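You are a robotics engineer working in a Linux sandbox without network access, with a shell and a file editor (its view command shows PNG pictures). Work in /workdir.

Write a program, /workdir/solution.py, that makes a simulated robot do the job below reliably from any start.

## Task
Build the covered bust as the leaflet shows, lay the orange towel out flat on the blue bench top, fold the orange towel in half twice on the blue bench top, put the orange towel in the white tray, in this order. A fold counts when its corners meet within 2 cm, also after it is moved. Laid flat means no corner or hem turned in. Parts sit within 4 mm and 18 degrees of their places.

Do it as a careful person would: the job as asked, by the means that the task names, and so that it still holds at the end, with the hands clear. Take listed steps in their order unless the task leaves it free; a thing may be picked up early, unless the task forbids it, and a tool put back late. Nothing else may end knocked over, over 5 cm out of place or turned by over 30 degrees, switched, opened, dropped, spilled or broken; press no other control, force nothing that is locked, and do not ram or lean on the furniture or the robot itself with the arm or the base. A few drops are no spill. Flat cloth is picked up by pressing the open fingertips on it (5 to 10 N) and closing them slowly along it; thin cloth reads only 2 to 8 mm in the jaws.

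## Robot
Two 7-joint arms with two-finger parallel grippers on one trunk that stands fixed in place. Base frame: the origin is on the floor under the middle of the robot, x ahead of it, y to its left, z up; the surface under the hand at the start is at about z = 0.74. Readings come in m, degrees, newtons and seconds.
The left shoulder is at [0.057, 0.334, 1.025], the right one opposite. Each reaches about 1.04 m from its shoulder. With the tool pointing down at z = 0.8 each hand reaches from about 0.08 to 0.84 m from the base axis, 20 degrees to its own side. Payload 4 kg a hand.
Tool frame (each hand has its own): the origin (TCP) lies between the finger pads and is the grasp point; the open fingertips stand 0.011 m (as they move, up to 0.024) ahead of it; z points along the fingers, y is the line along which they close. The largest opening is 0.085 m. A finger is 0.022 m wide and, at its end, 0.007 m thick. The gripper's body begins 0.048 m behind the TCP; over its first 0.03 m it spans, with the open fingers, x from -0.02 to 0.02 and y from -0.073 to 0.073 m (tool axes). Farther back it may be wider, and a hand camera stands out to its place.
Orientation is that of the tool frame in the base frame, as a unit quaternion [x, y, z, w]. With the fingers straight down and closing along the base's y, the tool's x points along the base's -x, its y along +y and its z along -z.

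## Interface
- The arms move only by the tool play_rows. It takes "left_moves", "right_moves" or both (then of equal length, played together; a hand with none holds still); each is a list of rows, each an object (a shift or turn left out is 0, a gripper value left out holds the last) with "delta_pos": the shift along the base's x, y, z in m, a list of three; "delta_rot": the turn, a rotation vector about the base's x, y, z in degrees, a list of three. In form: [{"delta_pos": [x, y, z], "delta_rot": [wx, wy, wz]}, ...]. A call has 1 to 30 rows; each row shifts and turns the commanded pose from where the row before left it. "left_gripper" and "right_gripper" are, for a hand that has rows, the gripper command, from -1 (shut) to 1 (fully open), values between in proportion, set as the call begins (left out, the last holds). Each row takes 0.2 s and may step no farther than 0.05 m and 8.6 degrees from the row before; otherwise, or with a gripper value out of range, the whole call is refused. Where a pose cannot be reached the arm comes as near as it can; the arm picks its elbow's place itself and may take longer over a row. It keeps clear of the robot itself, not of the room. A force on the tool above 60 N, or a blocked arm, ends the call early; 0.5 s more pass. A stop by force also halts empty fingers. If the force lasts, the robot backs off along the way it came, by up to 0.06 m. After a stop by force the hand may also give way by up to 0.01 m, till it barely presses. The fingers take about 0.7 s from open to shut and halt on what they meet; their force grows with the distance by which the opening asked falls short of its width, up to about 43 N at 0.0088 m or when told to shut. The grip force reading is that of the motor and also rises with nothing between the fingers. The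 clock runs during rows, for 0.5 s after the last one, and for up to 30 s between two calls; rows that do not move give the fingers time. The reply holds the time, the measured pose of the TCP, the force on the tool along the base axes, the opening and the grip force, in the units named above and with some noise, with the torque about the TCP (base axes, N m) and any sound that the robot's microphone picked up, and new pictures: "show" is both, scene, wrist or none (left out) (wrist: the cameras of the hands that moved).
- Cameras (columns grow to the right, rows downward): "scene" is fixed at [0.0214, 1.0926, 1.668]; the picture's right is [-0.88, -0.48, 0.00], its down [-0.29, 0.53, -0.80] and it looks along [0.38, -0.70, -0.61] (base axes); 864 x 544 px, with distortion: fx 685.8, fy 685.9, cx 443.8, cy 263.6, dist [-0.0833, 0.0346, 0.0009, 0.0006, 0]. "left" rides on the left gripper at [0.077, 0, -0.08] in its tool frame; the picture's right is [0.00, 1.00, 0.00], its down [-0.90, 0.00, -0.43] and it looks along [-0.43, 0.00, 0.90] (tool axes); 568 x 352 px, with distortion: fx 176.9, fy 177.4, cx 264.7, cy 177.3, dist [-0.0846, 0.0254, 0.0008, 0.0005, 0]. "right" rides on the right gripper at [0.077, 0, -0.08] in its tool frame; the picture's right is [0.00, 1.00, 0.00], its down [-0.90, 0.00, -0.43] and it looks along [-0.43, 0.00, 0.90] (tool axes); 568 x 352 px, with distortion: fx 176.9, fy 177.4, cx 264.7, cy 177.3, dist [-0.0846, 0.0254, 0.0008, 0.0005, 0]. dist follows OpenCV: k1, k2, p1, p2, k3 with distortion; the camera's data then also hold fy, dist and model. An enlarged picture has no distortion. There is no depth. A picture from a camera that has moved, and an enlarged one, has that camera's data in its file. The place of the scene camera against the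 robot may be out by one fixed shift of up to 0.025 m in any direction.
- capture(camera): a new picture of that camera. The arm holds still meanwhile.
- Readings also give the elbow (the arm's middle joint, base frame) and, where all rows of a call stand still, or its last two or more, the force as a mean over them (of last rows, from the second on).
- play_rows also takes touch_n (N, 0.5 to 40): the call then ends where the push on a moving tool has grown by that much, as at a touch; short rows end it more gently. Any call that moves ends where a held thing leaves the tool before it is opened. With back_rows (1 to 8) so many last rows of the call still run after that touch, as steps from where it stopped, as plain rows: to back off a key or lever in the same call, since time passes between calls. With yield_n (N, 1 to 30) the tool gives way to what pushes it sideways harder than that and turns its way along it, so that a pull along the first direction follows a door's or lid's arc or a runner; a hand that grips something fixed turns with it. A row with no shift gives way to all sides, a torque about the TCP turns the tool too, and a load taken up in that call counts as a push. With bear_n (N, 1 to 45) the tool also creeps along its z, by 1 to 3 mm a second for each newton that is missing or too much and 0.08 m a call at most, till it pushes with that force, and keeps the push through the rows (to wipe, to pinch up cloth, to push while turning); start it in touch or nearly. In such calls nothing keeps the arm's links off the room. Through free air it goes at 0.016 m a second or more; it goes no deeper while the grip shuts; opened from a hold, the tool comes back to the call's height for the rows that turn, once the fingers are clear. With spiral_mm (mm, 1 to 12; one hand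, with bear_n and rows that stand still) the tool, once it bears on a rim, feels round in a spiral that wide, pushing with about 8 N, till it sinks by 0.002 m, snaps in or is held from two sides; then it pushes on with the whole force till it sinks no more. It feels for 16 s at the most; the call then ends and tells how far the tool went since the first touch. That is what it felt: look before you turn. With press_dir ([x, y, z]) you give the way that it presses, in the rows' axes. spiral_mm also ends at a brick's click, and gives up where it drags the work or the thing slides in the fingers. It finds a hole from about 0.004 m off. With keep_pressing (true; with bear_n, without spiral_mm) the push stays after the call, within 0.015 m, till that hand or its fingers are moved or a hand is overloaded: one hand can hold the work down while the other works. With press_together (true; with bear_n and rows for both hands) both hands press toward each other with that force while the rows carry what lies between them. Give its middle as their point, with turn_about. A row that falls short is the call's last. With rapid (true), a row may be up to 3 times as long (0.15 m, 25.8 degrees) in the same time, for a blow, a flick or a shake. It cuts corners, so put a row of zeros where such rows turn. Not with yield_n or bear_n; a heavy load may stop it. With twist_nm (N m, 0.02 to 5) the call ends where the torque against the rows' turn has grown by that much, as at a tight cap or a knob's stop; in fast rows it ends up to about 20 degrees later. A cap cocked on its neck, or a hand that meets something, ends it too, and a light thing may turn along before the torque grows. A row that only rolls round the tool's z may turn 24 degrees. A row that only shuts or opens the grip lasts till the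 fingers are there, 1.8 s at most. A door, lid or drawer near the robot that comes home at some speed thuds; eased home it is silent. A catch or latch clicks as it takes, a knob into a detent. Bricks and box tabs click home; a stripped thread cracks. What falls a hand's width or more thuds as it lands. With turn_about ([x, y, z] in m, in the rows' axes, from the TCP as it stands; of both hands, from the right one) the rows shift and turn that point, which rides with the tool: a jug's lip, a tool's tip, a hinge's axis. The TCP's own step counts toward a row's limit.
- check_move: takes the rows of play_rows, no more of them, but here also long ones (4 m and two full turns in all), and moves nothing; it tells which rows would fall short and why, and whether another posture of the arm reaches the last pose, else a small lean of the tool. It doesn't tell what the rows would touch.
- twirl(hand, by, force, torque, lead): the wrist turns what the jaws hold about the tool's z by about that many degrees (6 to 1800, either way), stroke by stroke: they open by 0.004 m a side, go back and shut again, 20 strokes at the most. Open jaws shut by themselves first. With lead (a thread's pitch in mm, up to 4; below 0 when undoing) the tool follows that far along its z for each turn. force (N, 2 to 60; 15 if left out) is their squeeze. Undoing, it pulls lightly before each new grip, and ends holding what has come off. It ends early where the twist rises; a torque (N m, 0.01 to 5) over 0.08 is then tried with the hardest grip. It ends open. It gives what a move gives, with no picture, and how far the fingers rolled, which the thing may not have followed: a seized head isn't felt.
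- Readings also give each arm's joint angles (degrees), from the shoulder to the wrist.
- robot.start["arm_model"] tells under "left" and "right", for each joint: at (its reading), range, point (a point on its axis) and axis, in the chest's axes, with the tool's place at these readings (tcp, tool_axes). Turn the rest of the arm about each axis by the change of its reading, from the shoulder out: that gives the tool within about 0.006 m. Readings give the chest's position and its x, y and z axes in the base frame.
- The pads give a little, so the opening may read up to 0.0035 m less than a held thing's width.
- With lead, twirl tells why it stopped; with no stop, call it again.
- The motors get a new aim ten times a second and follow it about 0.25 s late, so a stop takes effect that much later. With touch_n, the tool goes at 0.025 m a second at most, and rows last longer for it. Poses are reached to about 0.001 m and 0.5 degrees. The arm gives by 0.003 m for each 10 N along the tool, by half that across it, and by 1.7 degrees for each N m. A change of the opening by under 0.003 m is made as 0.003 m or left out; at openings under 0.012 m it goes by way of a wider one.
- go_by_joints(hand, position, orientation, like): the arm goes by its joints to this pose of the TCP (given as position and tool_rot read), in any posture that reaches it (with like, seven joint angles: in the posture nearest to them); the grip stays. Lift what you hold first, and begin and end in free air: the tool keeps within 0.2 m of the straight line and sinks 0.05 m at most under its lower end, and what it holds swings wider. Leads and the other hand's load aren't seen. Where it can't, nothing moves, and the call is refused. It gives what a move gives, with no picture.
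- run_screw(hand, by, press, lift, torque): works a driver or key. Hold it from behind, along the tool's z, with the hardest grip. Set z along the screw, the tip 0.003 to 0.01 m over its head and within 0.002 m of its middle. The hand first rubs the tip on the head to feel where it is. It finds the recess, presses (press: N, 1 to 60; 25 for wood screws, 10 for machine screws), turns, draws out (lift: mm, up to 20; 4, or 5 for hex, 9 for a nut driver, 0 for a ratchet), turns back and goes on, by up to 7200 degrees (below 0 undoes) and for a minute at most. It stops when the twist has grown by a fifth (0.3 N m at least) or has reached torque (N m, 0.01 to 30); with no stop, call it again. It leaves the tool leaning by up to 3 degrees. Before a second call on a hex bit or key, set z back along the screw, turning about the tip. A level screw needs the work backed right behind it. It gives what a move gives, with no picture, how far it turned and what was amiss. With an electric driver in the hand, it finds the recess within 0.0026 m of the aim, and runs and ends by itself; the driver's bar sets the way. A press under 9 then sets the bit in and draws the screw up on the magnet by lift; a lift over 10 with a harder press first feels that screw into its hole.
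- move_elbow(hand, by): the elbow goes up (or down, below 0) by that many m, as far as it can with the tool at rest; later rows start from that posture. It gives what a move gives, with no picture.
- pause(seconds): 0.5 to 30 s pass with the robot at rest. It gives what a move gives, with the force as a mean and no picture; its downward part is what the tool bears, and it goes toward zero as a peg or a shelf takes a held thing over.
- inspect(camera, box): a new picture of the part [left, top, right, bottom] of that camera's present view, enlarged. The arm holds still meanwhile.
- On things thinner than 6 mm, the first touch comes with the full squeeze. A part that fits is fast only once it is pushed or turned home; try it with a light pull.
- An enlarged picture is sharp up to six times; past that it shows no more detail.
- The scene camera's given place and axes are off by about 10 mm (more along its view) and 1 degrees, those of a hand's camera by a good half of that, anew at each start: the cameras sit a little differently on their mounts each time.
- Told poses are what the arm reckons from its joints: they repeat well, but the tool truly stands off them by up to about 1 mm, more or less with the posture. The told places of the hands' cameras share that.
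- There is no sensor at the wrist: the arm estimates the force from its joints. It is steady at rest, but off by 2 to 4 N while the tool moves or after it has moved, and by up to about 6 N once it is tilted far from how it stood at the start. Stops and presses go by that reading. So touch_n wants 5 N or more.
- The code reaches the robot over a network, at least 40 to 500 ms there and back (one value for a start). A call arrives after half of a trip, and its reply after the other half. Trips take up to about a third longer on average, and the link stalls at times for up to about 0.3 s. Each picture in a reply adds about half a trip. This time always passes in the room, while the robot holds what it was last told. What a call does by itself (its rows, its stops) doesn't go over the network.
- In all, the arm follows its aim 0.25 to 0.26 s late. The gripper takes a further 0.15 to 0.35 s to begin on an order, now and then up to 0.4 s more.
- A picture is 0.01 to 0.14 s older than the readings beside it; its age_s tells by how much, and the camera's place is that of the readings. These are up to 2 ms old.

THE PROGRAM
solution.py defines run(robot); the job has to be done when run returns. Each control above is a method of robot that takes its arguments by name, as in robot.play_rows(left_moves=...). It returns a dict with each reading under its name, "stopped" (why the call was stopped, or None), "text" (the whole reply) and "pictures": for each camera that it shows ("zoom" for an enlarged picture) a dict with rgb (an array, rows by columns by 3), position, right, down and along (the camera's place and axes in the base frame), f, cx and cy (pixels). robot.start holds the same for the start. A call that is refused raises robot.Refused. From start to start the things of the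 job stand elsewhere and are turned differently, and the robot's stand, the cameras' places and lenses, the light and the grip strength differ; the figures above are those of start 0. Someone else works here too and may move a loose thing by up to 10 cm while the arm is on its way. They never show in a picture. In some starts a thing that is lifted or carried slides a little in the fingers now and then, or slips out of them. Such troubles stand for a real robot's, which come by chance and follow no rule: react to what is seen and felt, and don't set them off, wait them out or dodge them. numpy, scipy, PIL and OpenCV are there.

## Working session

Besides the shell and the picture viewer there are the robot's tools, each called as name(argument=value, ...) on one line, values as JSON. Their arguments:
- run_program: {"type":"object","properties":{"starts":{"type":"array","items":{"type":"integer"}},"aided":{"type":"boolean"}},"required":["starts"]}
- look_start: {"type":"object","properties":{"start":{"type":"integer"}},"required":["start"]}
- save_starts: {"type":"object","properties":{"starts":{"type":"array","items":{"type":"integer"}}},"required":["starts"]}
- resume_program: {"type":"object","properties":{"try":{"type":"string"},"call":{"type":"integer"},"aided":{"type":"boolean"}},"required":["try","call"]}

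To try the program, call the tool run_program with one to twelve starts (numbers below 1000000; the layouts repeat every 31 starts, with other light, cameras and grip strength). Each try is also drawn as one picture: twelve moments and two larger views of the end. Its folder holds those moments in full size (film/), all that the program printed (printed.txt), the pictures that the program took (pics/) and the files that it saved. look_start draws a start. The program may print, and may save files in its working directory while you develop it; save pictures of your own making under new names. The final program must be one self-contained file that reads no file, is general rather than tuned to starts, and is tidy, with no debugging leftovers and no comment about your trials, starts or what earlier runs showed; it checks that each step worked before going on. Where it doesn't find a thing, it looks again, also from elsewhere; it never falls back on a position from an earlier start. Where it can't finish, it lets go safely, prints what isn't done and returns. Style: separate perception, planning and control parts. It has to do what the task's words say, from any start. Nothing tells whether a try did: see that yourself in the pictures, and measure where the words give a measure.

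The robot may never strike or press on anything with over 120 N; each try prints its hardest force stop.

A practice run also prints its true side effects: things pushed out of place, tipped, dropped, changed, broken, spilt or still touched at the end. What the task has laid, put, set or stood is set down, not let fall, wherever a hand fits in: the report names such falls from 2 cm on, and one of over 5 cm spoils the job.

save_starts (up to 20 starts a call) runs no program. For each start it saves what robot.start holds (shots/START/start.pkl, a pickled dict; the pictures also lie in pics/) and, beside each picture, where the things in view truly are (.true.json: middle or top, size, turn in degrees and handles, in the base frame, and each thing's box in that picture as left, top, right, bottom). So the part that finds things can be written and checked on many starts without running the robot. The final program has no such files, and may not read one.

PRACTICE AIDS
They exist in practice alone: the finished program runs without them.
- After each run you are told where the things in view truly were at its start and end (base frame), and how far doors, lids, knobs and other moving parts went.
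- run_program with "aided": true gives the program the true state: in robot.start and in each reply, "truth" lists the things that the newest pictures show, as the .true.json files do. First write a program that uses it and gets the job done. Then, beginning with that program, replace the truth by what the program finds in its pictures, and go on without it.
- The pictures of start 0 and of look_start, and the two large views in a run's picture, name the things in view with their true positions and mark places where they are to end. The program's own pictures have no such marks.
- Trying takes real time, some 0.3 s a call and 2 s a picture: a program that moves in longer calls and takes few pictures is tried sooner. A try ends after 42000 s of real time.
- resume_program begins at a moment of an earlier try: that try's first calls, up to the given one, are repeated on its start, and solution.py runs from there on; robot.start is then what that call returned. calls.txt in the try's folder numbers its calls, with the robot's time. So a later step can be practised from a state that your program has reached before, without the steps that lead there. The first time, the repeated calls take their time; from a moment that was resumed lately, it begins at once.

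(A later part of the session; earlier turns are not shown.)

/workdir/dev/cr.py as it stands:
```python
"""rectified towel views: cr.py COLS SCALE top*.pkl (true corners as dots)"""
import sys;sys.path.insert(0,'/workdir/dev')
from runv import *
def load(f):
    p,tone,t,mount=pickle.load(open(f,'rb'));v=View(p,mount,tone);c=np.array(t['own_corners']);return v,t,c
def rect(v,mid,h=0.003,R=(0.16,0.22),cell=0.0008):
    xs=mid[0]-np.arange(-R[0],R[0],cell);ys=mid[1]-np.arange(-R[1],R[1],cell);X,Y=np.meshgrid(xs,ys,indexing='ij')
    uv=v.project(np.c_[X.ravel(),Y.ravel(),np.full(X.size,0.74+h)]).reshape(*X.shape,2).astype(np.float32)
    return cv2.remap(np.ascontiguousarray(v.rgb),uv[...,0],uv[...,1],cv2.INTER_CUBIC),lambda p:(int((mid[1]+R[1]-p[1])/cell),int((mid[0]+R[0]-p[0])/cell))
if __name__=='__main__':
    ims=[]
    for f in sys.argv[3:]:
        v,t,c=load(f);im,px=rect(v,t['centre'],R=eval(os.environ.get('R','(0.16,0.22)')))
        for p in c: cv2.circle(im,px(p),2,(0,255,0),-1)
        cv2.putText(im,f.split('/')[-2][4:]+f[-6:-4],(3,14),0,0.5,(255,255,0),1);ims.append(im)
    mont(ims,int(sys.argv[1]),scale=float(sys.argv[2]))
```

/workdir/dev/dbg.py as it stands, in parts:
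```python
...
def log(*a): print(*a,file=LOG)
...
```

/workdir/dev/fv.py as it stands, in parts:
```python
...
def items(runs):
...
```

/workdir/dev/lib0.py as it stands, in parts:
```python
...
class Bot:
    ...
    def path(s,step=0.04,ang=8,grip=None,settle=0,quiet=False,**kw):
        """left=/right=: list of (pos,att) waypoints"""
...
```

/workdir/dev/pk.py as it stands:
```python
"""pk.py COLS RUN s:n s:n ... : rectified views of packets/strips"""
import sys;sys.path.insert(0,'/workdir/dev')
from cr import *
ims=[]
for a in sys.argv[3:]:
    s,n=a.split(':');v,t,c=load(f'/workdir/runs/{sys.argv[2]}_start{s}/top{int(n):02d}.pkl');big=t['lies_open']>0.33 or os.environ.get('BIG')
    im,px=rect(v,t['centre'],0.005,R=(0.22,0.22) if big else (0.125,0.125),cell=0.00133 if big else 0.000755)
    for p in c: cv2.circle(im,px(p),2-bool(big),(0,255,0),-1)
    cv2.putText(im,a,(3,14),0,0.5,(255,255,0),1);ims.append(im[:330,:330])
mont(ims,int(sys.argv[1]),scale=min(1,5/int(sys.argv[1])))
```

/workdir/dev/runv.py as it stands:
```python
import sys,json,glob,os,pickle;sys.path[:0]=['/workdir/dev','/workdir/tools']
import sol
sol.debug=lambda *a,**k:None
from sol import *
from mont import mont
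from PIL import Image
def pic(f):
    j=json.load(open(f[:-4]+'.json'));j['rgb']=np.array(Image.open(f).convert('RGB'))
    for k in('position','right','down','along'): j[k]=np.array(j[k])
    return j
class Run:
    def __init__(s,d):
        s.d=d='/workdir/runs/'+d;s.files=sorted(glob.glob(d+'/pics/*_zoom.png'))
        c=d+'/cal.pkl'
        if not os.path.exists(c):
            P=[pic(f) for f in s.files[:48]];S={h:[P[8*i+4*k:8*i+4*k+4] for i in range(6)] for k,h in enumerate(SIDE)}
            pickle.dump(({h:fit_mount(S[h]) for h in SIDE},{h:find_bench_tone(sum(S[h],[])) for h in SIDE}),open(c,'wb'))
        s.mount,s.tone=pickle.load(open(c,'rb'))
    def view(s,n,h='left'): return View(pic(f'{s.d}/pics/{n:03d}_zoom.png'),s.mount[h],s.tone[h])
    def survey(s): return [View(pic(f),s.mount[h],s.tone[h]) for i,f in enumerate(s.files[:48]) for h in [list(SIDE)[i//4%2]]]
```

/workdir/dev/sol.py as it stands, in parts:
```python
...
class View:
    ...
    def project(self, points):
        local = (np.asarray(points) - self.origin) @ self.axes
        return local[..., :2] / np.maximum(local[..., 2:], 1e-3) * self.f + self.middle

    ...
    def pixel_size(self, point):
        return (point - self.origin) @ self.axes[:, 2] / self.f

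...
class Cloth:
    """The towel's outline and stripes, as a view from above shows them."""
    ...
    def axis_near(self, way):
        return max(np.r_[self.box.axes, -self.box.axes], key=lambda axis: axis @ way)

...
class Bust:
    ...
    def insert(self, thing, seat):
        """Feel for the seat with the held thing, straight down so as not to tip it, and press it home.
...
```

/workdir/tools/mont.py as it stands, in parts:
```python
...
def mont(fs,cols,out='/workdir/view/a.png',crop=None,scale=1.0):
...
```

```bash
cd /workdir; cat > dev/lv.py <<'E'
import sys;sys.path.insert(0,'/workdir/dev')
from cr import *
ims=[]
for a in sys.argv[2:]:
    r,s,n=a.split(':');v,t,c=load(f'/workdir/runs/{r}_start{s}/top{int(n):02d}.pkl');u=v.project(c.mean(0));k=0.045/v.pixel_size(c.mean(0));z=300/(2*k)
    im=cv2.warpAffine(v.rgb,np.array([[z,0,150-z*u[0]],[0,z,150-z*u[1]]]),(300,300),flags=cv2.INTER_CUBIC)
    for p in v.project(c): cv2.circle(im,tuple(((p-u)*z+150).astype(int).tolist()),1,(0,255,0),-1)
    cv2.putText(im,f'{a} {1000*np.linalg.norm(c[:,None]-c,axis=2).max():.0f}',(3,14),0,0.5,(0,0,255),1);ims.append(im)
mont(ims,int(sys.argv[1]))
E
python3 dev/lv.py 5 117:76:25 117:76:26 117:79:28 117:79:29 117:80:12 108:31:22 108:33:17 108:58:15 106:5:11 108:60:8 117:75:10 117:77:10 117:81:35 117:83:13 117:85:25
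```

```text
(no output)
```

View /workdir/view/a.png

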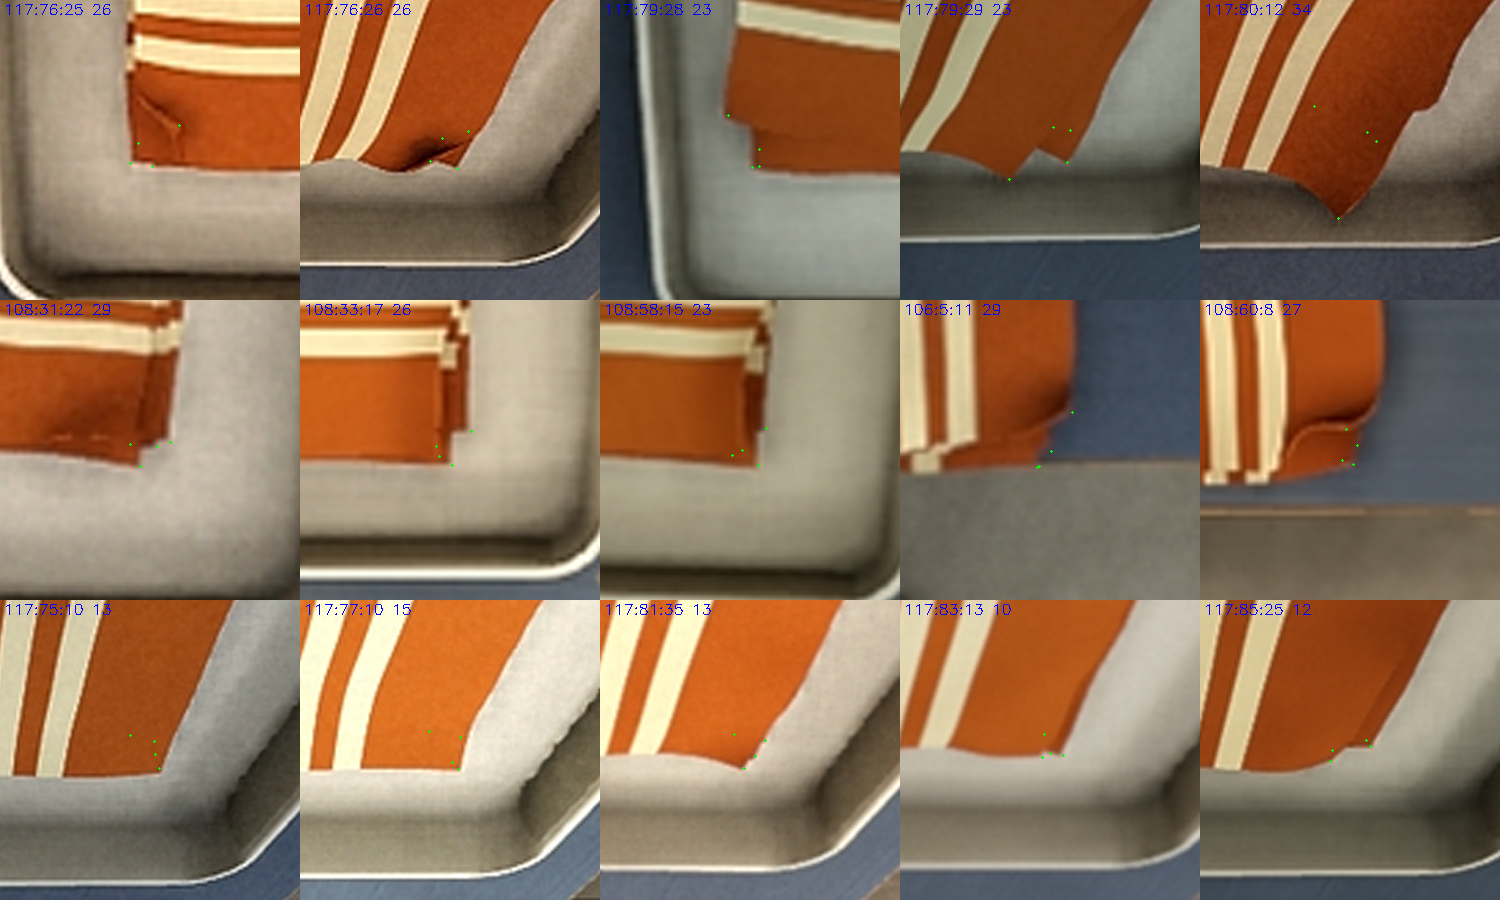

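```bash
cd /workdir && BIG=1 python3 dev/pk.py 5 117 81:12 81:13 82:20 82:21 82:28 82:29 76:8 76:9 85:4 85:5 74:5 74:6 80:6 80:7 74:45; for a in "81 12" "82 20" "82 28" "76 8"; do set -- $a; grep -A5 "VIEW$2 " runs/117_start$1/log.txt | sed 's/| w.*//' | cut -c1-170; done
```

```text
#364 t731 VIEW12 [[431, -364, 1], [704, -361, 9], [707, 7, 6], [434, 8, 1]] open 0.99 top 12 area 0.98 whole True misfit 8 sides [275.7 370.  268.4 370. ]
#364 t731 FOLD 1 
#375 t760 pinched [('left', array([90.,  0.,  0.]), 1.6), ('right', array([-90.,   0.,   0.]), 2.1)] 
#386 t783 VIEW13 [[432, -220, 1], [413, -179, 4], [628, -187, 6], [465, -26, 1]] open 0.37 top 27 area 0.30 whole False misfit 43 sides [175.2 169.3 245.3 150.1]
#392 t796 tray [ 562.5 -517.5    0. ] [0.56, -0.52, 0.755] 
#394 t800 VIEW14 [[432, -220, 1], [413, -179, 4], [628, -187, 6], [465, -26, 1]] open 0.37 top 27 area 0.34 whole False misfit 47 sides [195.3 172.6 291.2 146.4]
#450 t916 VIEW20 [[597, 109, 8], [328, 96, 1], [327, -272, 1], [594, -257, 19]] open 0.98 top 19 area 0.99 whole True misfit 11 sides [272.6 375.7 270.3 373.3]
#450 t916 FOLD 1 
#461 t944 pinched [('left', array([90.2,  0. ,  0. ]), 2.7), ('right', array([-89.8,   0. ,   0. ]), 4.2)] 
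#472 t966 VIEW21 [[294, 220, -19], [296, 191, -11], [380, -167, 1], [318, -150, 1]] open 0.5 top 34 area 0.50 whole True misfit 21 sides [121.7 358.5 161.4 396.6]
#478 t980 tray [ 510.  -417.5    0. ] [0.51, -0.42, 0.755] 
#480 t984 VIEW22 [[350, 245, 1], [349, 216, 3], [366, -155, 1], [309, -127, 1]] open 0.53 top 34 area 0.52 whole True misfit 18 sides [134.  364.3 155.  396.1]
#570 t1172 VIEW28 [[356, 108, 1], [602, 103, 17], [635, -249, 5], [369, -261, 6]] open 0.97 top 17 area 0.97 whole True misfit 12 sides [270.5 374.8 266.4 368.8]
#570 t1172 FOLD 1 
#581 t1203 pinched [('left', array([91.9,  0. ,  0. ]), 8.7), ('right', array([-88.1,   0. ,   0. ]), 1.5)] 
#592 t1223 VIEW29 [[370, 31, 1], [580, 6, 17], [348, -180, 7], [361, -155, 1]] open 0.39 top 48 area 0.37 whole False misfit 38 sides [168.1 286.8 206.4 210.2]
#598 t1237 VIEW30 [[370, 31, 1], [580, 6, 17], [348, -180, 7], [361, -155, 1]] open 0.39 top 48 area 0.39 whole False misfit 45 sides [215.6 303.1 150.8 236.3]
#600 t1242 VIEW31 [[370, 31, 1], [580, 6, 17], [348, -180, 7], [361, -155, 1]] open 0.39 top 48 area 0.39 whole True misfit 57 sides [223.1 324.5  89.7 262. ]
#264 t471 VIEW8 [[732, -305, 1], [463, -292, 9], [486, 80, 3], [731, 63, 1]] open 0.99 top 18 area 0.99 whole True misfit 8 sides [267.6 374.4 274.1 372.4]
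#264 t471 FOLD 1 
#275 t499 pinched [('left', array([86.9,  0. ,  0. ]), 2.9), ('right', array([-93.1,   0. ,   0. ]), 2.4)] 
#286 t518 VIEW9 [[437, -160, 7], [434, -144, 11], [404, 228, 1], [382, 204, -22]] open 0.51 top 19 PAIRS 40 area 0.49 whole True misfit 27 sides [123.1 390.8 147.2 378.3]
#292 t530 VIEW10 [[425, -143, 6], [423, -124, 10], [472, 245, 5], [441, 229, 11]] open 0.53 top 21 PAIRS 35 area 0.52 whole True misfit 19 sides [155.  369.3 131.1 387.8]
#292 t530 pairs [(0.7, [520, -128, 546, 230], 0), (0.33, [520, -128, 529, 108], 0)] 
```

View /workdir/view/a.png

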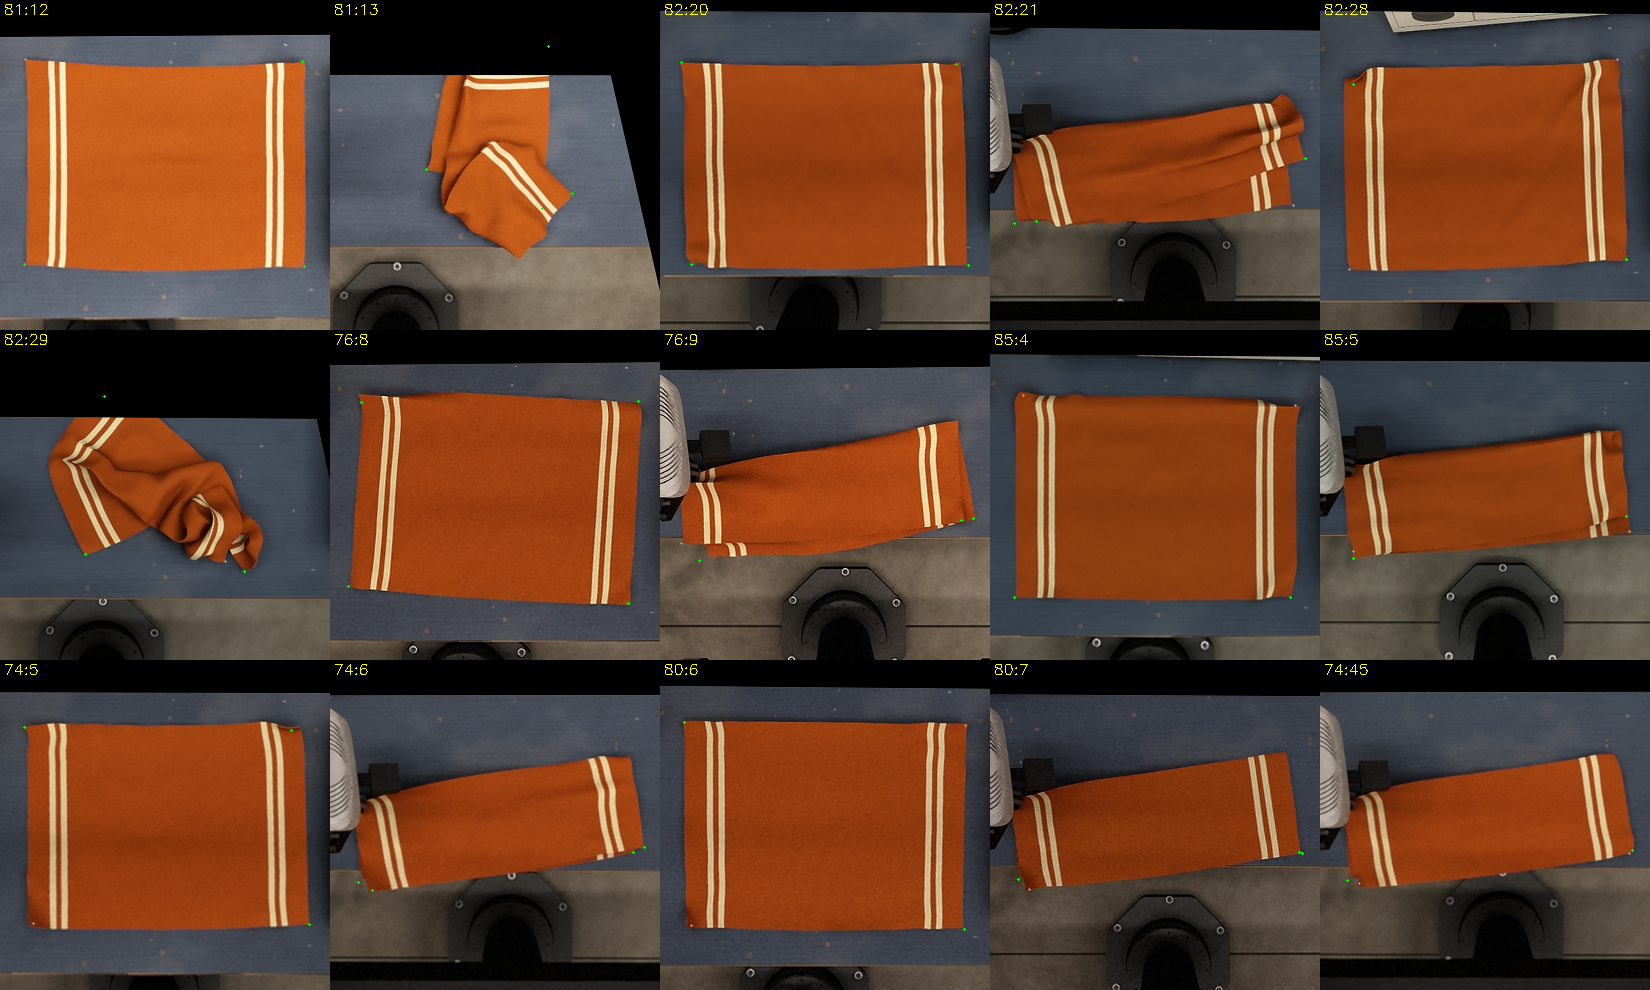

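```bash
cd /workdir && cat > tools/pinches.py <<'E'
import re,glob,sys,collections
F=[];G=collections.defaultdict(list)
for r in sys.argv[1:]:
  for f in sorted(glob.glob(f'/workdir/runs/{r}_start*/log.txt')):
    L=open(f).read().split('BUST DONE')[-1].split('\n')
    for i,l in enumerate(L):
        if 'pinched' not in l: continue
        w=[float(x) for x in re.findall(r'\), (-?[\d.]+)\)',l)]
        if min(w)<=1.4: continue
        j=next((j for j in range(i+1,len(L)) if 'VIEW' in L[j]),None)
        if j is None: continue
        mid=' '.join(L[i:j]);a=float(re.search(r'open ([\d.]+)',L[j])[1]);P=re.search(r'PAIRS (\d+)',L[j])
        if 'FOLD 1' in L[i-1]: F.append((min(w),max(w),round(100*a),P and int(P[1]),'HALVED' in ' '.join(L[j:j+3]),f.split('/')[-2][:3]+':'+f.split('start')[1][:-8]))
        else:
            lost='give up' in mid or 'left the tool' in mid
            b=lambda x:'<1.8' if x<1.8 else '<2.1' if x<2.1 else '<3.2' if x<3.2 else '<5' if x<5 else '>5'
            G[len(w),'min',b(min(w))].append((lost,a));G[len(w),'max',b(max(w))].append((lost,a))
for x in sorted(F):
    if not x[4] or x[0]<2 or x[1]>3.2: print(*x)
print(len(F),sum(x[4] for x in F))
for k in sorted(G):
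    v=G[k];n=len(v)
    if k[:2]!=(1,'max'): print(*k,n,f'lost {100*sum(x[0] for x in v)/n:.0f} open {100*sum(x[1]>0.84 for x in v)/n:.0f} mean {100*sum(x[1] for x in v)/n:.0f}')
E
python3 tools/pinches.py 106 108 114 117
```

```text
1.5 8.7 39 None False 117:82
1.6 2.1 37 None False 117:81
1.6 2.7 49 17 True 117:84
1.9 1.9 49 27 False 106:13
1.9 2.8 49 12 True 117:79
1.9 4.2 49 20 False 108:55
2.0 2.3 49 None False 114:66
2.0 2.8 48 23 False 106:29
2.0 2.9 40 None False 106:7
2.0 3.2 39 None False 108:32
2.0 8.8 50 23 False 108:32
2.1 2.4 50 21 False 117:85
2.2 2.5 50 41 False 108:35
2.3 2.3 50 15 False 108:55
2.3 2.9 50 9 False 108:31
2.4 2.4 51 30 False 114:64
2.4 2.7 49 22 False 108:34
2.4 2.8 52 45 False 106:27
2.4 2.9 51 40 False 117:76
2.5 2.9 49 5 False 114:68
2.5 2.9 50 22 False 114:68
2.6 2.9 50 23 False 108:36
2.7 4.2 50 None False 117:82
2.8 2.8 50 38 False 114:72
2.9 2.9 49 26 False 108:32
2.9 3.2 49 13 False 106:12
2.9 3.6 49 22 True 108:32
2.9 8.8 50 17 True 108:33
77 53
1 min <1.8 15 lost 67 open 0 mean 35
1 min <2.1 18 lost 39 open 0 mean 38
1 min <3.2 118 lost 2 open 0 mean 50
1 min <5 27 lost 0 open 0 mean 40
1 min >5 13 lost 0 open 0 mean 38
2 max <2.1 6 lost 33 open 33 mean 67
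2 max <3.2 198 lost 6 open 63 mean 84
2 max <5 81 lost 9 open 27 mean 66
2 max >5 65 lost 22 open 15 mean 59
2 min <1.8 11 lost 9 open 27 mean 71
2 min <2.1 37 lost 24 open 49 mean 72
2 min <3.2 276 lost 8 open 49 mean 78
2 min <5 23 lost 4 open 13 mean 54
2 min >5 3 lost 0 open 0 mean 52
```

```bash
cd /workdir && cat > tools/layers.py <<'E'
"""corner offsets of each layer after F2 / stow, in the packet's frame (end, side, z), from the bottom layer's corner"""
import sys;sys.path.insert(0,'/workdir/dev')
from cr import *
import re,glob
I=lambda x:np.round(1000*np.array(x)).astype(int);ALL={}
for r in sys.argv[1:]:
 for d in sorted(glob.glob(f'/workdir/runs/{r}_start*')):
    tag=None;n=0
    for l in open(d+'/log.txt'):
        if 'FOLD 1' in l:
            c=load(f'{d}/top{n:02d}.pkl')[2];m=c-c.mean(0);k=lambda a,b:int(np.argmax(a*m[:,0]+b*m[:,1]));order=[k(-1,-1),k(1,-1),k(1,1),k(-1,1)]
        if 'FOLD 2' in l: tag='F2';c1=load(f'{d}/top{n:02d}.pkl')[2][order]
        if ' STOW' in l: tag='ST'
        if 'by faces' in l: w=l.split('faces')[1].split()[0]
        if (m:=re.search(r'VIEW(\d+)',l)):
          n=int(m[1])
          if tag:
            v,t,c=load(f'{d}/top{n:02d}.pkl');s=Cloth(v,np.array(t['centre']),0.007+0.004*(tag=='ST'))
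            cr=np.eye(2) if tag=='F2' else np.array([[0,-1.],[1,0]]);side,end=(-s.axis_near(w) for w in cr);c=c[order]
            e=np.c_[(c[:,:2]-c[0,:2])@np.c_[end,side],c[:,2]-0.74];S=np.linalg.norm(c[:,None]-c,axis=2).max()
            if S<0.06: print(r,d.split('start')[1],n,tag,'S',I(S),'w',w,*['%3d %3d %3d |'%tuple(x) for x in I(e)],*((I(c1[1]-c1[0]),I(c1[2]-c1[3])) if tag=='F2' else ()));ALL.setdefault(tag,[]).append(e)
            tag=None
for k,v in ALL.items(): print(k,'median',I(np.median(v,axis=0)).tolist())
E
python3 tools/layers.py 114 117 | sort -k4,4 -s
```

```text
F2 median [[0, 0, 2], [0, -1, 1], [4, -1, 8], [-1, 2, 6]]
ST median [[0, 0, 7], [-5, 1, 5], [-8, 3, 12], [0, 2, 8]]
114 38 7 F2 S 7 w 2.6   0   0   3 |   0  -2   1 |   4  -6   5 |  -2  -4   4 | [ -5 -11 -22] [ 7 -4 -2]
114 62 8 F2 S 9 w 2.8   0   0   3 |  -6  -2   1 |   3  -4   5 |  -2   2   4 | [ 1  6 -2] [  5  12 -38]
114 62 26 F2 S 16 w 2.8   0   0   2 |   0  -2   1 |   7  -6  15 |   2  -2   7 | [ 2 -2 -8] [  8   5 -24]
114 63 6 F2 S 5 w 2.9   0   0   3 |   3   0   1 |   4   2   5 |   2   3   4 | [ 0 -4 -2] [ 2 -2 -2]
114 64 6 F2 S 14 w 3.2   0   0   2 |  -1   1   1 |  12  -1   6 |   5   7   6 | [-1  1 -2] [ 8  7 -4]
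114 65 8 F2 S 11 w 2.6   0   0   3 |  -3  -2   1 |   4   0  10 |  -4   1   4 | [ 2  3 -5] [ 10   6 -26]
114 67 6 F2 S 5 w 2.5   0   0   2 |   1  -3   1 |   2  -1   4 |  -1   1   3 | [ 4 -1  0] [ 4  0 -2]
114 70 9 F2 S 6 w 2.4   0   0   2 |   4  -3   1 |   5  -1   4 |   3   0   3 | [ 4 -5 -4] [ 4 -2 -2]
114 71 16 F2 S 10 w 3.6   0   0   2 |   1  -1   1 |  10   1   5 |   5   2   6 | [ 2 -2 -1] [ 2 -1  0]
114 72 29 F2 S 18 w 3.2   0   0   2 |  -1   0   1 |   7  14   9 |   3  15   9 | [ 0  1 -2] [ 1  2 -1]
117 74 7 F2 S 24 w 2.4   0   0   1 | -17   7   1 |   6   0   3 |  -8   5   3 | [-7 14  0] [ 10  18 -32]
117 74 20 F2 S 14 w 3.2   0   0   3 |  -5  -1   1 |   7  -3   8 |   2  -5   2 | [ 1  5 -3] [  7   6 -17]
117 74 46 F2 S 20 w 2.4   0   0   2 |  -4   3   1 |   5  -8  15 |  -8   0   4 | [-3  3 -1] [  4  15 -30]
117 75 6 F2 S 12 w 2.7   0   0   4 |  -3  -5   2 |   5  -2  10 |  -2  -2   8 | [ 4  4 -4] [ 5  7 -7]
117 76 22 F2 S 25 w 3.2   0   0   1 |   5  -2   1 |  -7 -15  18 |  -1   4  12 | [ 3 -7  0] [17 -2 -7]
117 77 6 F2 S 13 w 2.4   0   0   2 |  -4   0   1 |   2   1  10 |  -9   3  11 | [ 1  4 -3] [-1 13 -4]
117 78 6 F2 S 7 w 2.7   0   0   4 |   2  -1   1 |   2  -4   7 |   0   3   6 | [ 0 -4 -5] [ 5 -4  1]
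117 79 9 F2 S 37 w 2.5   0   0   9 |   3   0   1 | -29  18   7 | -26  19   6 | [  3  -6 -10] [ 1 -4  0]
117 79 25 F2 S 19 w 3.1   0   0   2 |  -5   0   1 |   1  -7  17 |  -5  -1  12 | [-1  4 -2] [ 14   8 -12]
117 80 8 F2 S 46 w 2.4   0   0   3 |  -3  -2   1 |  -5  -8  23 | -34 -30   4 | [ 2  3 -2] [ 13  14 -32]
117 80 17 F2 S 13 w 2.4   0   0   2 |   4  -5   1 |  -2   4   4 |  -4   4   2 | [ 7 -9 -1] [ 2 -1 -6]
117 81 7 F2 S 16 w 3.1   0   0   2 |  -4  -2   1 |   6 -12   8 |   0 -11  10 | [ 1  5 -1] [-3  9 -3]
117 81 31 F2 S 19 w 2.9   0   0   5 |   5   0   1 |   0   1  19 |  -3   9  13 | [  2 -12  -2] [ 7 -2 -3]
117 83 9 F2 S 13 w 2.9   0   0  10 |   5  -1   1 |   3  -1  12 |   0   2  12 | [ -5 -16 -12] [ 3 -3  0]
117 84 39 F2 S 30 w 3.5   0   0   1 |   8  -4   1 | -17  -1  17 |   3  13  12 | [  3 -13  -7] [  0 -17   2]
117 85 21 F2 S 14 w 2.4   0   0   3 |   0  -1   1 |  11  -8   1 |   6  -6   1 | [ 1 -1 -2] [ 0  4 -8]
114 38 10 ST S 16 w 4.0   0   0  10 |  -4   4   5 |  -6 -10  11 |   2 -10  10 |
114 62 11 ST S 18 w 4.8   0   0   7 |  -5  -1   5 | -10  14   9 |   0   7   8 |
114 62 29 ST S 10 w 6.4   0   0   6 |  -5   3   5 |  -4   0  14 |   1  -2   9 |
114 63 9 ST S 11 w 4.3   0   0   5 |  -9   7   5 |  -3   4  11 |   1   4   6 |
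114 64 9 ST S 15 w 4.4   0   0   6 |  -5   3   5 | -11   6  12 |   3   0  11 |
114 65 11 ST S 21 w 5.9   0   0   7 |  -5  -1   5 | -16  13  12 |  -2   1   8 |
114 67 9 ST S 11 w 4.0   0   0   5 |  -8   2   5 |  -1   0   8 |   2  -1   7 |
114 70 12 ST S 11 w 5.9   0   0   5 | -10   2   5 |  -2   2   8 |   1   2   6 |
114 71 19 ST S 15 w 5.3   0   0   5 | -10   7   5 |  -9  10  11 |   0   6   7 |
117 74 10 ST S 17 w 6.5   0   0   7 |  -4  -1   5 | -10  14   9 |  -2   3   8 |
117 74 23 ST S 18 w 6.5   0   0   7 |  -5   0   5 | -11  13  13 |  -2   4   6 |
117 74 49 ST S 21 w 6.0   0   0   6 |  -1   0   5 | -13   7  21 |   0   2   7 |
117 75 9 ST S 13 w 4.8   0   0   7 |  -7   0   5 |   2   4  14 |   0   1  11 |
117 76 25 ST S 26 w 4.0   0   0   5 |  -7   4   5 | -16 -11  22 |  -3   5  15 |
117 77 9 ST S 15 w 4.0   0   0   7 |  -9   0   5 |  -1   2  17 |  -3   1  15 |
117 78 9 ST S 11 w 4.2   0   0   7 |  -8   5   5 |  -1   2  11 |   2   4   9 |
117 79 28 ST S 23 w 6.5   0   0   6 |  -5   0   5 | -17   7  19 |  -2   0  17 |
117 80 11 ST S 34 w 4.3   0   0   7 |  -3  -2   5 | -14   1  33 | -26 -19   8 |
117 80 20 ST S 6 w 4.3   0   0   6 |  -4   0   5 |   0   1  10 |   0   2   8 |
117 81 34 ST S 13 w 6.0   0   0  10 |  -7   5   5 |  -6   3  18 |  -1   6  12 |
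117 83 12 ST S 10 w 4.9   0   0  12 |  -1   1   5 |  -3  -1  14 |   3  -2  14 |
117 85 24 ST S 12 w 3.8   0   0   7 |  -1   0   5 | -11   5   9 | -11   2   7 |
```

```bash
cd /workdir; wc -l src/*; cat src/30_cloth.py
```

```text
    71 src/00_head.py
   147 src/10_camera.py
   226 src/20_things.py
   118 src/25_bench.py
   195 src/30_cloth.py
   284 src/40_plan.py
   370 src/45_cloth_plan.py
   183 src/50_control.py
    80 src/55_work.py
   264 src/60_bust.py
   349 src/70_towel.py
    26 src/80_run.py
  2313 total
# ======================================================================================
# Perception: the towel
# ======================================================================================

TOWEL_WIDTH, TOWEL_LENGTH = 0.274, 0.375  # the stripes run beside the short hems
STRIPES = np.repeat(np.float32([0, 1, 0, 1, 0]), [12, 18, 13, 18, 12])  # their lightness, each half millimetre across
STRIPES_INSET = 0.0415  # from the hem to the middle of the pair
# hems: the directions of the two edges that leave the tip; striped: which of them has the stripes beside it;
# score: how much it looks like one of the towel's own corners rather than the end of a fold
Corner = namedtuple("Corner", "tip hems striped score")
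Box = namedtuple("Box", "corners axes sides")  # corners: near left, near right, far right, far left


class Cloth:
    """The towel's outline and stripes, as a view from above shows them."""

    def __init__(self, view, near, height=0.002):
        self.view, self.height = view, height
        self.grid = grid = Grid(near[:2] - 0.35, near[:2] + 0.35, 0.001)
        orange, stripes = (grid.draw(view, view.shows(material, 1), height) for material in ("cloth", "stripe"))
        body = cv2.morphologyEx(orange, cv2.MORPH_OPEN, grid.disc(0.008))
        orange &= cv2.dilate(cv2.morphologyEx(body, cv2.MORPH_CLOSE, grid.disc(0.045)), grid.disc(0.01))
        banded = orange | stripes & cv2.morphologyEx(orange, cv2.MORPH_CLOSE, grid.disc(0.09))
        patches = contours_of(cv2.medianBlur(cv2.morphologyEx(banded, cv2.MORPH_CLOSE, disc(5)), 3))
        patch = max(patches, key=cv2.contourArea, default=np.zeros((1, 1, 2), np.int32))
        self.mask = cv2.fillPoly(np.zeros_like(orange), [patch], 1)
        self.stripes = self.mask & stripes
        self.outline = grid.outline(patch)
        self.area = self.mask.sum() * grid.cell ** 2
        self.middle = grid.spots(self.mask).mean(axis=0)
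        in_sight = cv2.erode(grid.draw(view, np.ones(view.rgb.shape[:2], np.uint8), height), disc(9), borderValue=0)
        self.whole = bool(grid.sample(in_sight, self.outline).all())

    def edge(self, index, way, start, end):
        """The outline's points between those distances from one of its points, going that way round."""
        points = self.outline[(index + way * np.arange(int(2 * end / self.grid.cell))) % len(self.outline)]
        far = np.maximum.accumulate(np.linalg.norm(points - points[0], axis=1))
        return points[(far >= min(start, far[-1])) & (far <= end)]

    @cached_property
    def corners(self):
        """The points of the outline, the likest to one of the towel's own corners first."""
        ahead, behind = (np.roll(self.outline, steps, axis=0) for steps in (-18, 18))
        bulge = np.linalg.norm((ahead + behind) / 2 - self.outline, axis=1) * self.grid.sample(self.mask, (ahead + behind) / 2)
        peaks = np.nonzero((bulge > 0.007) & (bulge == maximum_filter1d(bulge, 31, mode="wrap")))[0]
        peaks = peaks[np.diff(peaks, prepend=-9) > 8]
        return sorted(map(self.corner_at, peaks), key=lambda corner: -corner.score)

    def corner_at(self, index):
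        tip = self.outline[index]
        edges = [self.edge(index, way, 0.004, 0.026) for way in (1, -1)]
        hems = np.array([unit(edge[len(edge) // 2:].mean(axis=0) - edge[:len(edge) // 2 + 1].mean(axis=0)) for edge in edges])
        bend = np.degrees(np.arccos(np.clip(hems[0] @ hems[1], -1, 1)))
        blunt = 0.0
        if 30 < bend < 150:
            reach = np.linalg.solve(np.c_[hems[0], -hems[1]], edges[1].mean(axis=0) - edges[0].mean(axis=0))[0]
            blunt = np.linalg.norm(edges[0].mean(axis=0) + reach * hems[0] - tip)

        def striped(along, inside):
            spots = np.array(list(product(np.linspace(*along, 12), np.linspace(*inside, 12))))
            return [self.grid.sample(self.stripes, tip + spots @ order).mean() for order in (hems, hems[::-1])]

        crossing = striped((0.022, 0.05), (0.004, 0.022))
        score = (np.exp(-((bend - 90) / 35) ** 2 - (blunt / 0.008) ** 2) * min(max(crossing) / 0.35 + 0.05, 1)
                 * (1 - min(crossing)) ** 2 * (1 - striped((0.002, 0.018), (0.002, 0.018))[0]) ** 4)
        return Corner(tip, hems, int(np.argmin(crossing)), float(score))

    def hem_from(self, corner, hem):
        """The outline from the corner on for as long as it runs smoothly, and so still is that hem."""
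        index = np.linalg.norm(self.outline - corner.tip, axis=1).argmin()
        points = self.edge(index, 1 - 2 * hem, 0, TOWEL_WIDTH)[::6]
        ways = np.array([heading(b - a) for a, b in zip(points, points[3:])]) - heading(corner.hems[hem])
        kinks = (np.abs(wrap(ways[3:] - ways[:-3])) > 28) | (np.abs(wrap(ways[3:])) > 45)
        return points[:np.argmax(np.r_[kinks, True]) + 4]

    @cached_property
    def box(self):
        """The least rectangle round the outline, with its axes (about along x and y) and its sides along them."""
        middle, _, angle = cv2.minAreaRect(self.outline.astype(np.float32))
        axes = turned(np.eye(2), wrap(angle, 90))
        sides = np.ptp(self.outline @ axes.T, axis=0)
        return Box(middle + np.array([[-1, 1], [-1, -1], [1, -1], [1, 1]]) * sides / 2 @ axes, axes, sides)

    def shortfall(self, side):
        """How far the outline stays inside that side of its box (near, right, far, left), along the side."""
        return cKDTree(self.outline).query(np.linspace(*self.box.corners[[side, (side + 1) % 4]], 25))[0]

    @cached_property
    def tips(self):
        """The points of the outline that are nearest to the corners of its box."""
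        return self.outline[cKDTree(self.outline).query(self.box.corners)[1]]

    def nearest_x(self, y):
        """How near to the robot the outline comes at that y."""
        return self.outline[np.abs(self.outline[:, 1] - y) < 0.008, 0].min(initial=1.0)

    def nearest_inside(self, spot, inset):
        """The point nearest to the spot that lies so far inside the outline."""
        spots = self.grid.spots(cv2.distanceTransform(self.mask, cv2.DIST_L2, 5) * self.grid.cell >= inset)
        return spots[np.linalg.norm(spots - spot, axis=1).argmin()]

    @cached_property
    def quadrilateral(self):
        """The four corners in which the outline's straightened sides meet, and how far the outline is off them."""
        corners = self.box.corners
        for _ in range(3):
            gaps = np.array([distance_to_segment(self.outline, a, b) for a, b in zip(corners, np.roll(corners, -1, axis=0))])
            sides = [self.outline[gaps.argmin(axis=0) == side].astype(np.float32) for side in range(4)]
            if min(map(len, sides)) < 20:
                return corners, np.inf
            lines = [cv2.fitLine(side, cv2.DIST_L1, 0, 1e-4, 1e-4).reshape(2, 2) for side in sides]
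            corners = np.array([a[1] + a[0] * np.linalg.lstsq(np.c_[a[0], -b[0]], b[1] - a[1], rcond=None)[0][0]
                                for a, b in zip(lines[-1:] + lines[:-1], lines)])
        return corners, max(gaps.min(axis=0).max(), cKDTree(self.outline).query(corners)[0].max())

    def near_corners(self):
        """The left and right end of the near side as they would lie if level: where its line meets the hems farther in."""
        left, right = self.quadrilateral[0][:2]
        along = unit(left - right)
        ahead, aside = ((self.outline - right) @ np.c_[turned(along, -90), along]).T
        aside = aside[np.abs(ahead - 0.045) < 0.012]
        return right + np.outer([aside.max(), aside.min()], along)

    def lies_flat(self):
        """Whether the outline is the whole towel's rectangle, with its long side across the bench."""
        corners, off = self.quadrilateral
        sides = np.linalg.norm(corners - np.roll(corners, 1, axis=0), axis=1)
        return self.whole and off < 0.012 and np.abs(sides - [TOWEL_WIDTH, TOWEL_LENGTH] * 2).max() < 0.008

    def lies_open(self):
        """Whether the towel lies across the bench with no more than a hem or a corner turned in."""
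        return self.area > 0.84 * TOWEL_WIDTH * TOWEL_LENGTH and np.abs(self.box.sides - [TOWEL_WIDTH, TOWEL_LENGTH]).max() < 0.05

    def axis_near(self, way):
        return max(np.r_[self.box.axes, -self.box.axes], key=lambda axis: axis @ way)

    def overhang(self, end, side):
        """How far the lower layers stand out from the top layer's corner, toward that striped end and that open side.

        The top layer's stripes run to its corner; where they step aside, they are those of a lower layer.
        """
        axes = np.array([self.axis_near(end), self.axis_near(side)])
        outline = (self.outline - self.middle) @ axes.T
        along, across = outline[:, 0].max() + np.arange(-0.1, 0, 0.0005), np.arange(0, 0.1, 0.001)
        green = self.view.sample(self.middle + np.dstack(np.meshgrid(along, across)) @ axes, self.height)[..., 1]
        match = cv2.matchTemplate(green, STRIPES[None], cv2.TM_CCOEFF)
        course, strength = along[match.argmax(axis=1) + len(STRIPES) // 2], match.max(axis=1)
        steps = np.abs(course[4:] - course[:-4]) > 0.0022
        last = np.argmax(np.r_[steps | (strength[2:-2] < 0.5 * strength[0]), True]) + 2
        corner = np.array([course[max(last - 5, 0)] + STRIPES_INSET, across[last]])
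        return outline[(outline > corner - 0.07).all(axis=1)].max(axis=0, initial=0) - corner

    def span(self, way, aside):
        """How far the outline reaches along that way, on the line that runs so far to the left of its middle."""
        along, across = ((self.outline - self.middle) @ np.c_[way, turned(way, 90)]).T
        along = along[np.abs(across - aside) < 0.018]
        return np.ptp(along) if len(along) else 0.0

    def lies_halved(self):
        """Whether the towel lies across the bench, doubled toward the robot, with the upper corners on the lower ones."""
        ahead, left = self.box.axes
        return (self.whole and abs(self.span(left, 0.04) - TOWEL_LENGTH - 0.003) < 0.011
                and all(abs(self.span(ahead, aside) - TOWEL_WIDTH / 2) < 0.01 for aside in (-0.13, 0, 0.06))
                and all(self.overhang(end, -ahead).max() < 0.0115 for end in (left, -left)))

    def lies_quartered(self, creases):
        """Whether the towel lies folded twice, with its creases on those two sides and its four corners together."""
        side, end = (-self.axis_near(way) for way in creases)
        toward_end = np.sign(turned(side, 90) @ end)
        return (self.whole and all(abs(self.span(end, aside) - TOWEL_LENGTH / 2) < 0.009 for aside in (-0.04, 0.04))
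                and -0.011 < self.span(side, 0.065 * toward_end) - TOWEL_WIDTH / 2 < 0.009
                and abs(self.span(side, -0.06 * toward_end) - TOWEL_WIDTH / 2) < 0.018
                and self.overhang(end, side).max() < 0.0115)

    def corner_height(self, creases, view):
        """How high the folded towel's corners stand, by how much farther off a low view over its first crease shows them."""
        side, end = (-self.axis_near(way) for way in creases)
        near, far = (((outline - view.origin[:2]) @ side)[(outline - self.middle) @ end > 0.04].max(initial=0.1)
                     for outline in (self.outline, Cloth(view, self.middle, self.height).outline))
        return (view.origin[2] - BENCH_Z - self.height) * (1 - near / far)

    def still_at(self, view, spot):
        """Whether a later view shows the towel round that spot as this one did."""
        spots = spot + np.array(list(product(np.linspace(-0.035, 0.035, 15), repeat=2)))
        orange, bare = (self.grid.sample(self.grid.draw(view, mask, 0.004), spots)
                        for mask in (view.shows("cloth"), view.shows("bench") & (view.tone[..., 2] > -0.6)))
        changed = np.where(self.grid.sample(self.mask, spots), bare, orange)
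        return changed.mean() < 0.2


def distance_to_segment(points, start, end):
    shares = np.clip((points - start) @ (end - start) / max((end - start) @ (end - start), 1e-12), 0, 1)
    return np.linalg.norm(points - start - shares[:, None] * (end - start), axis=1)
```

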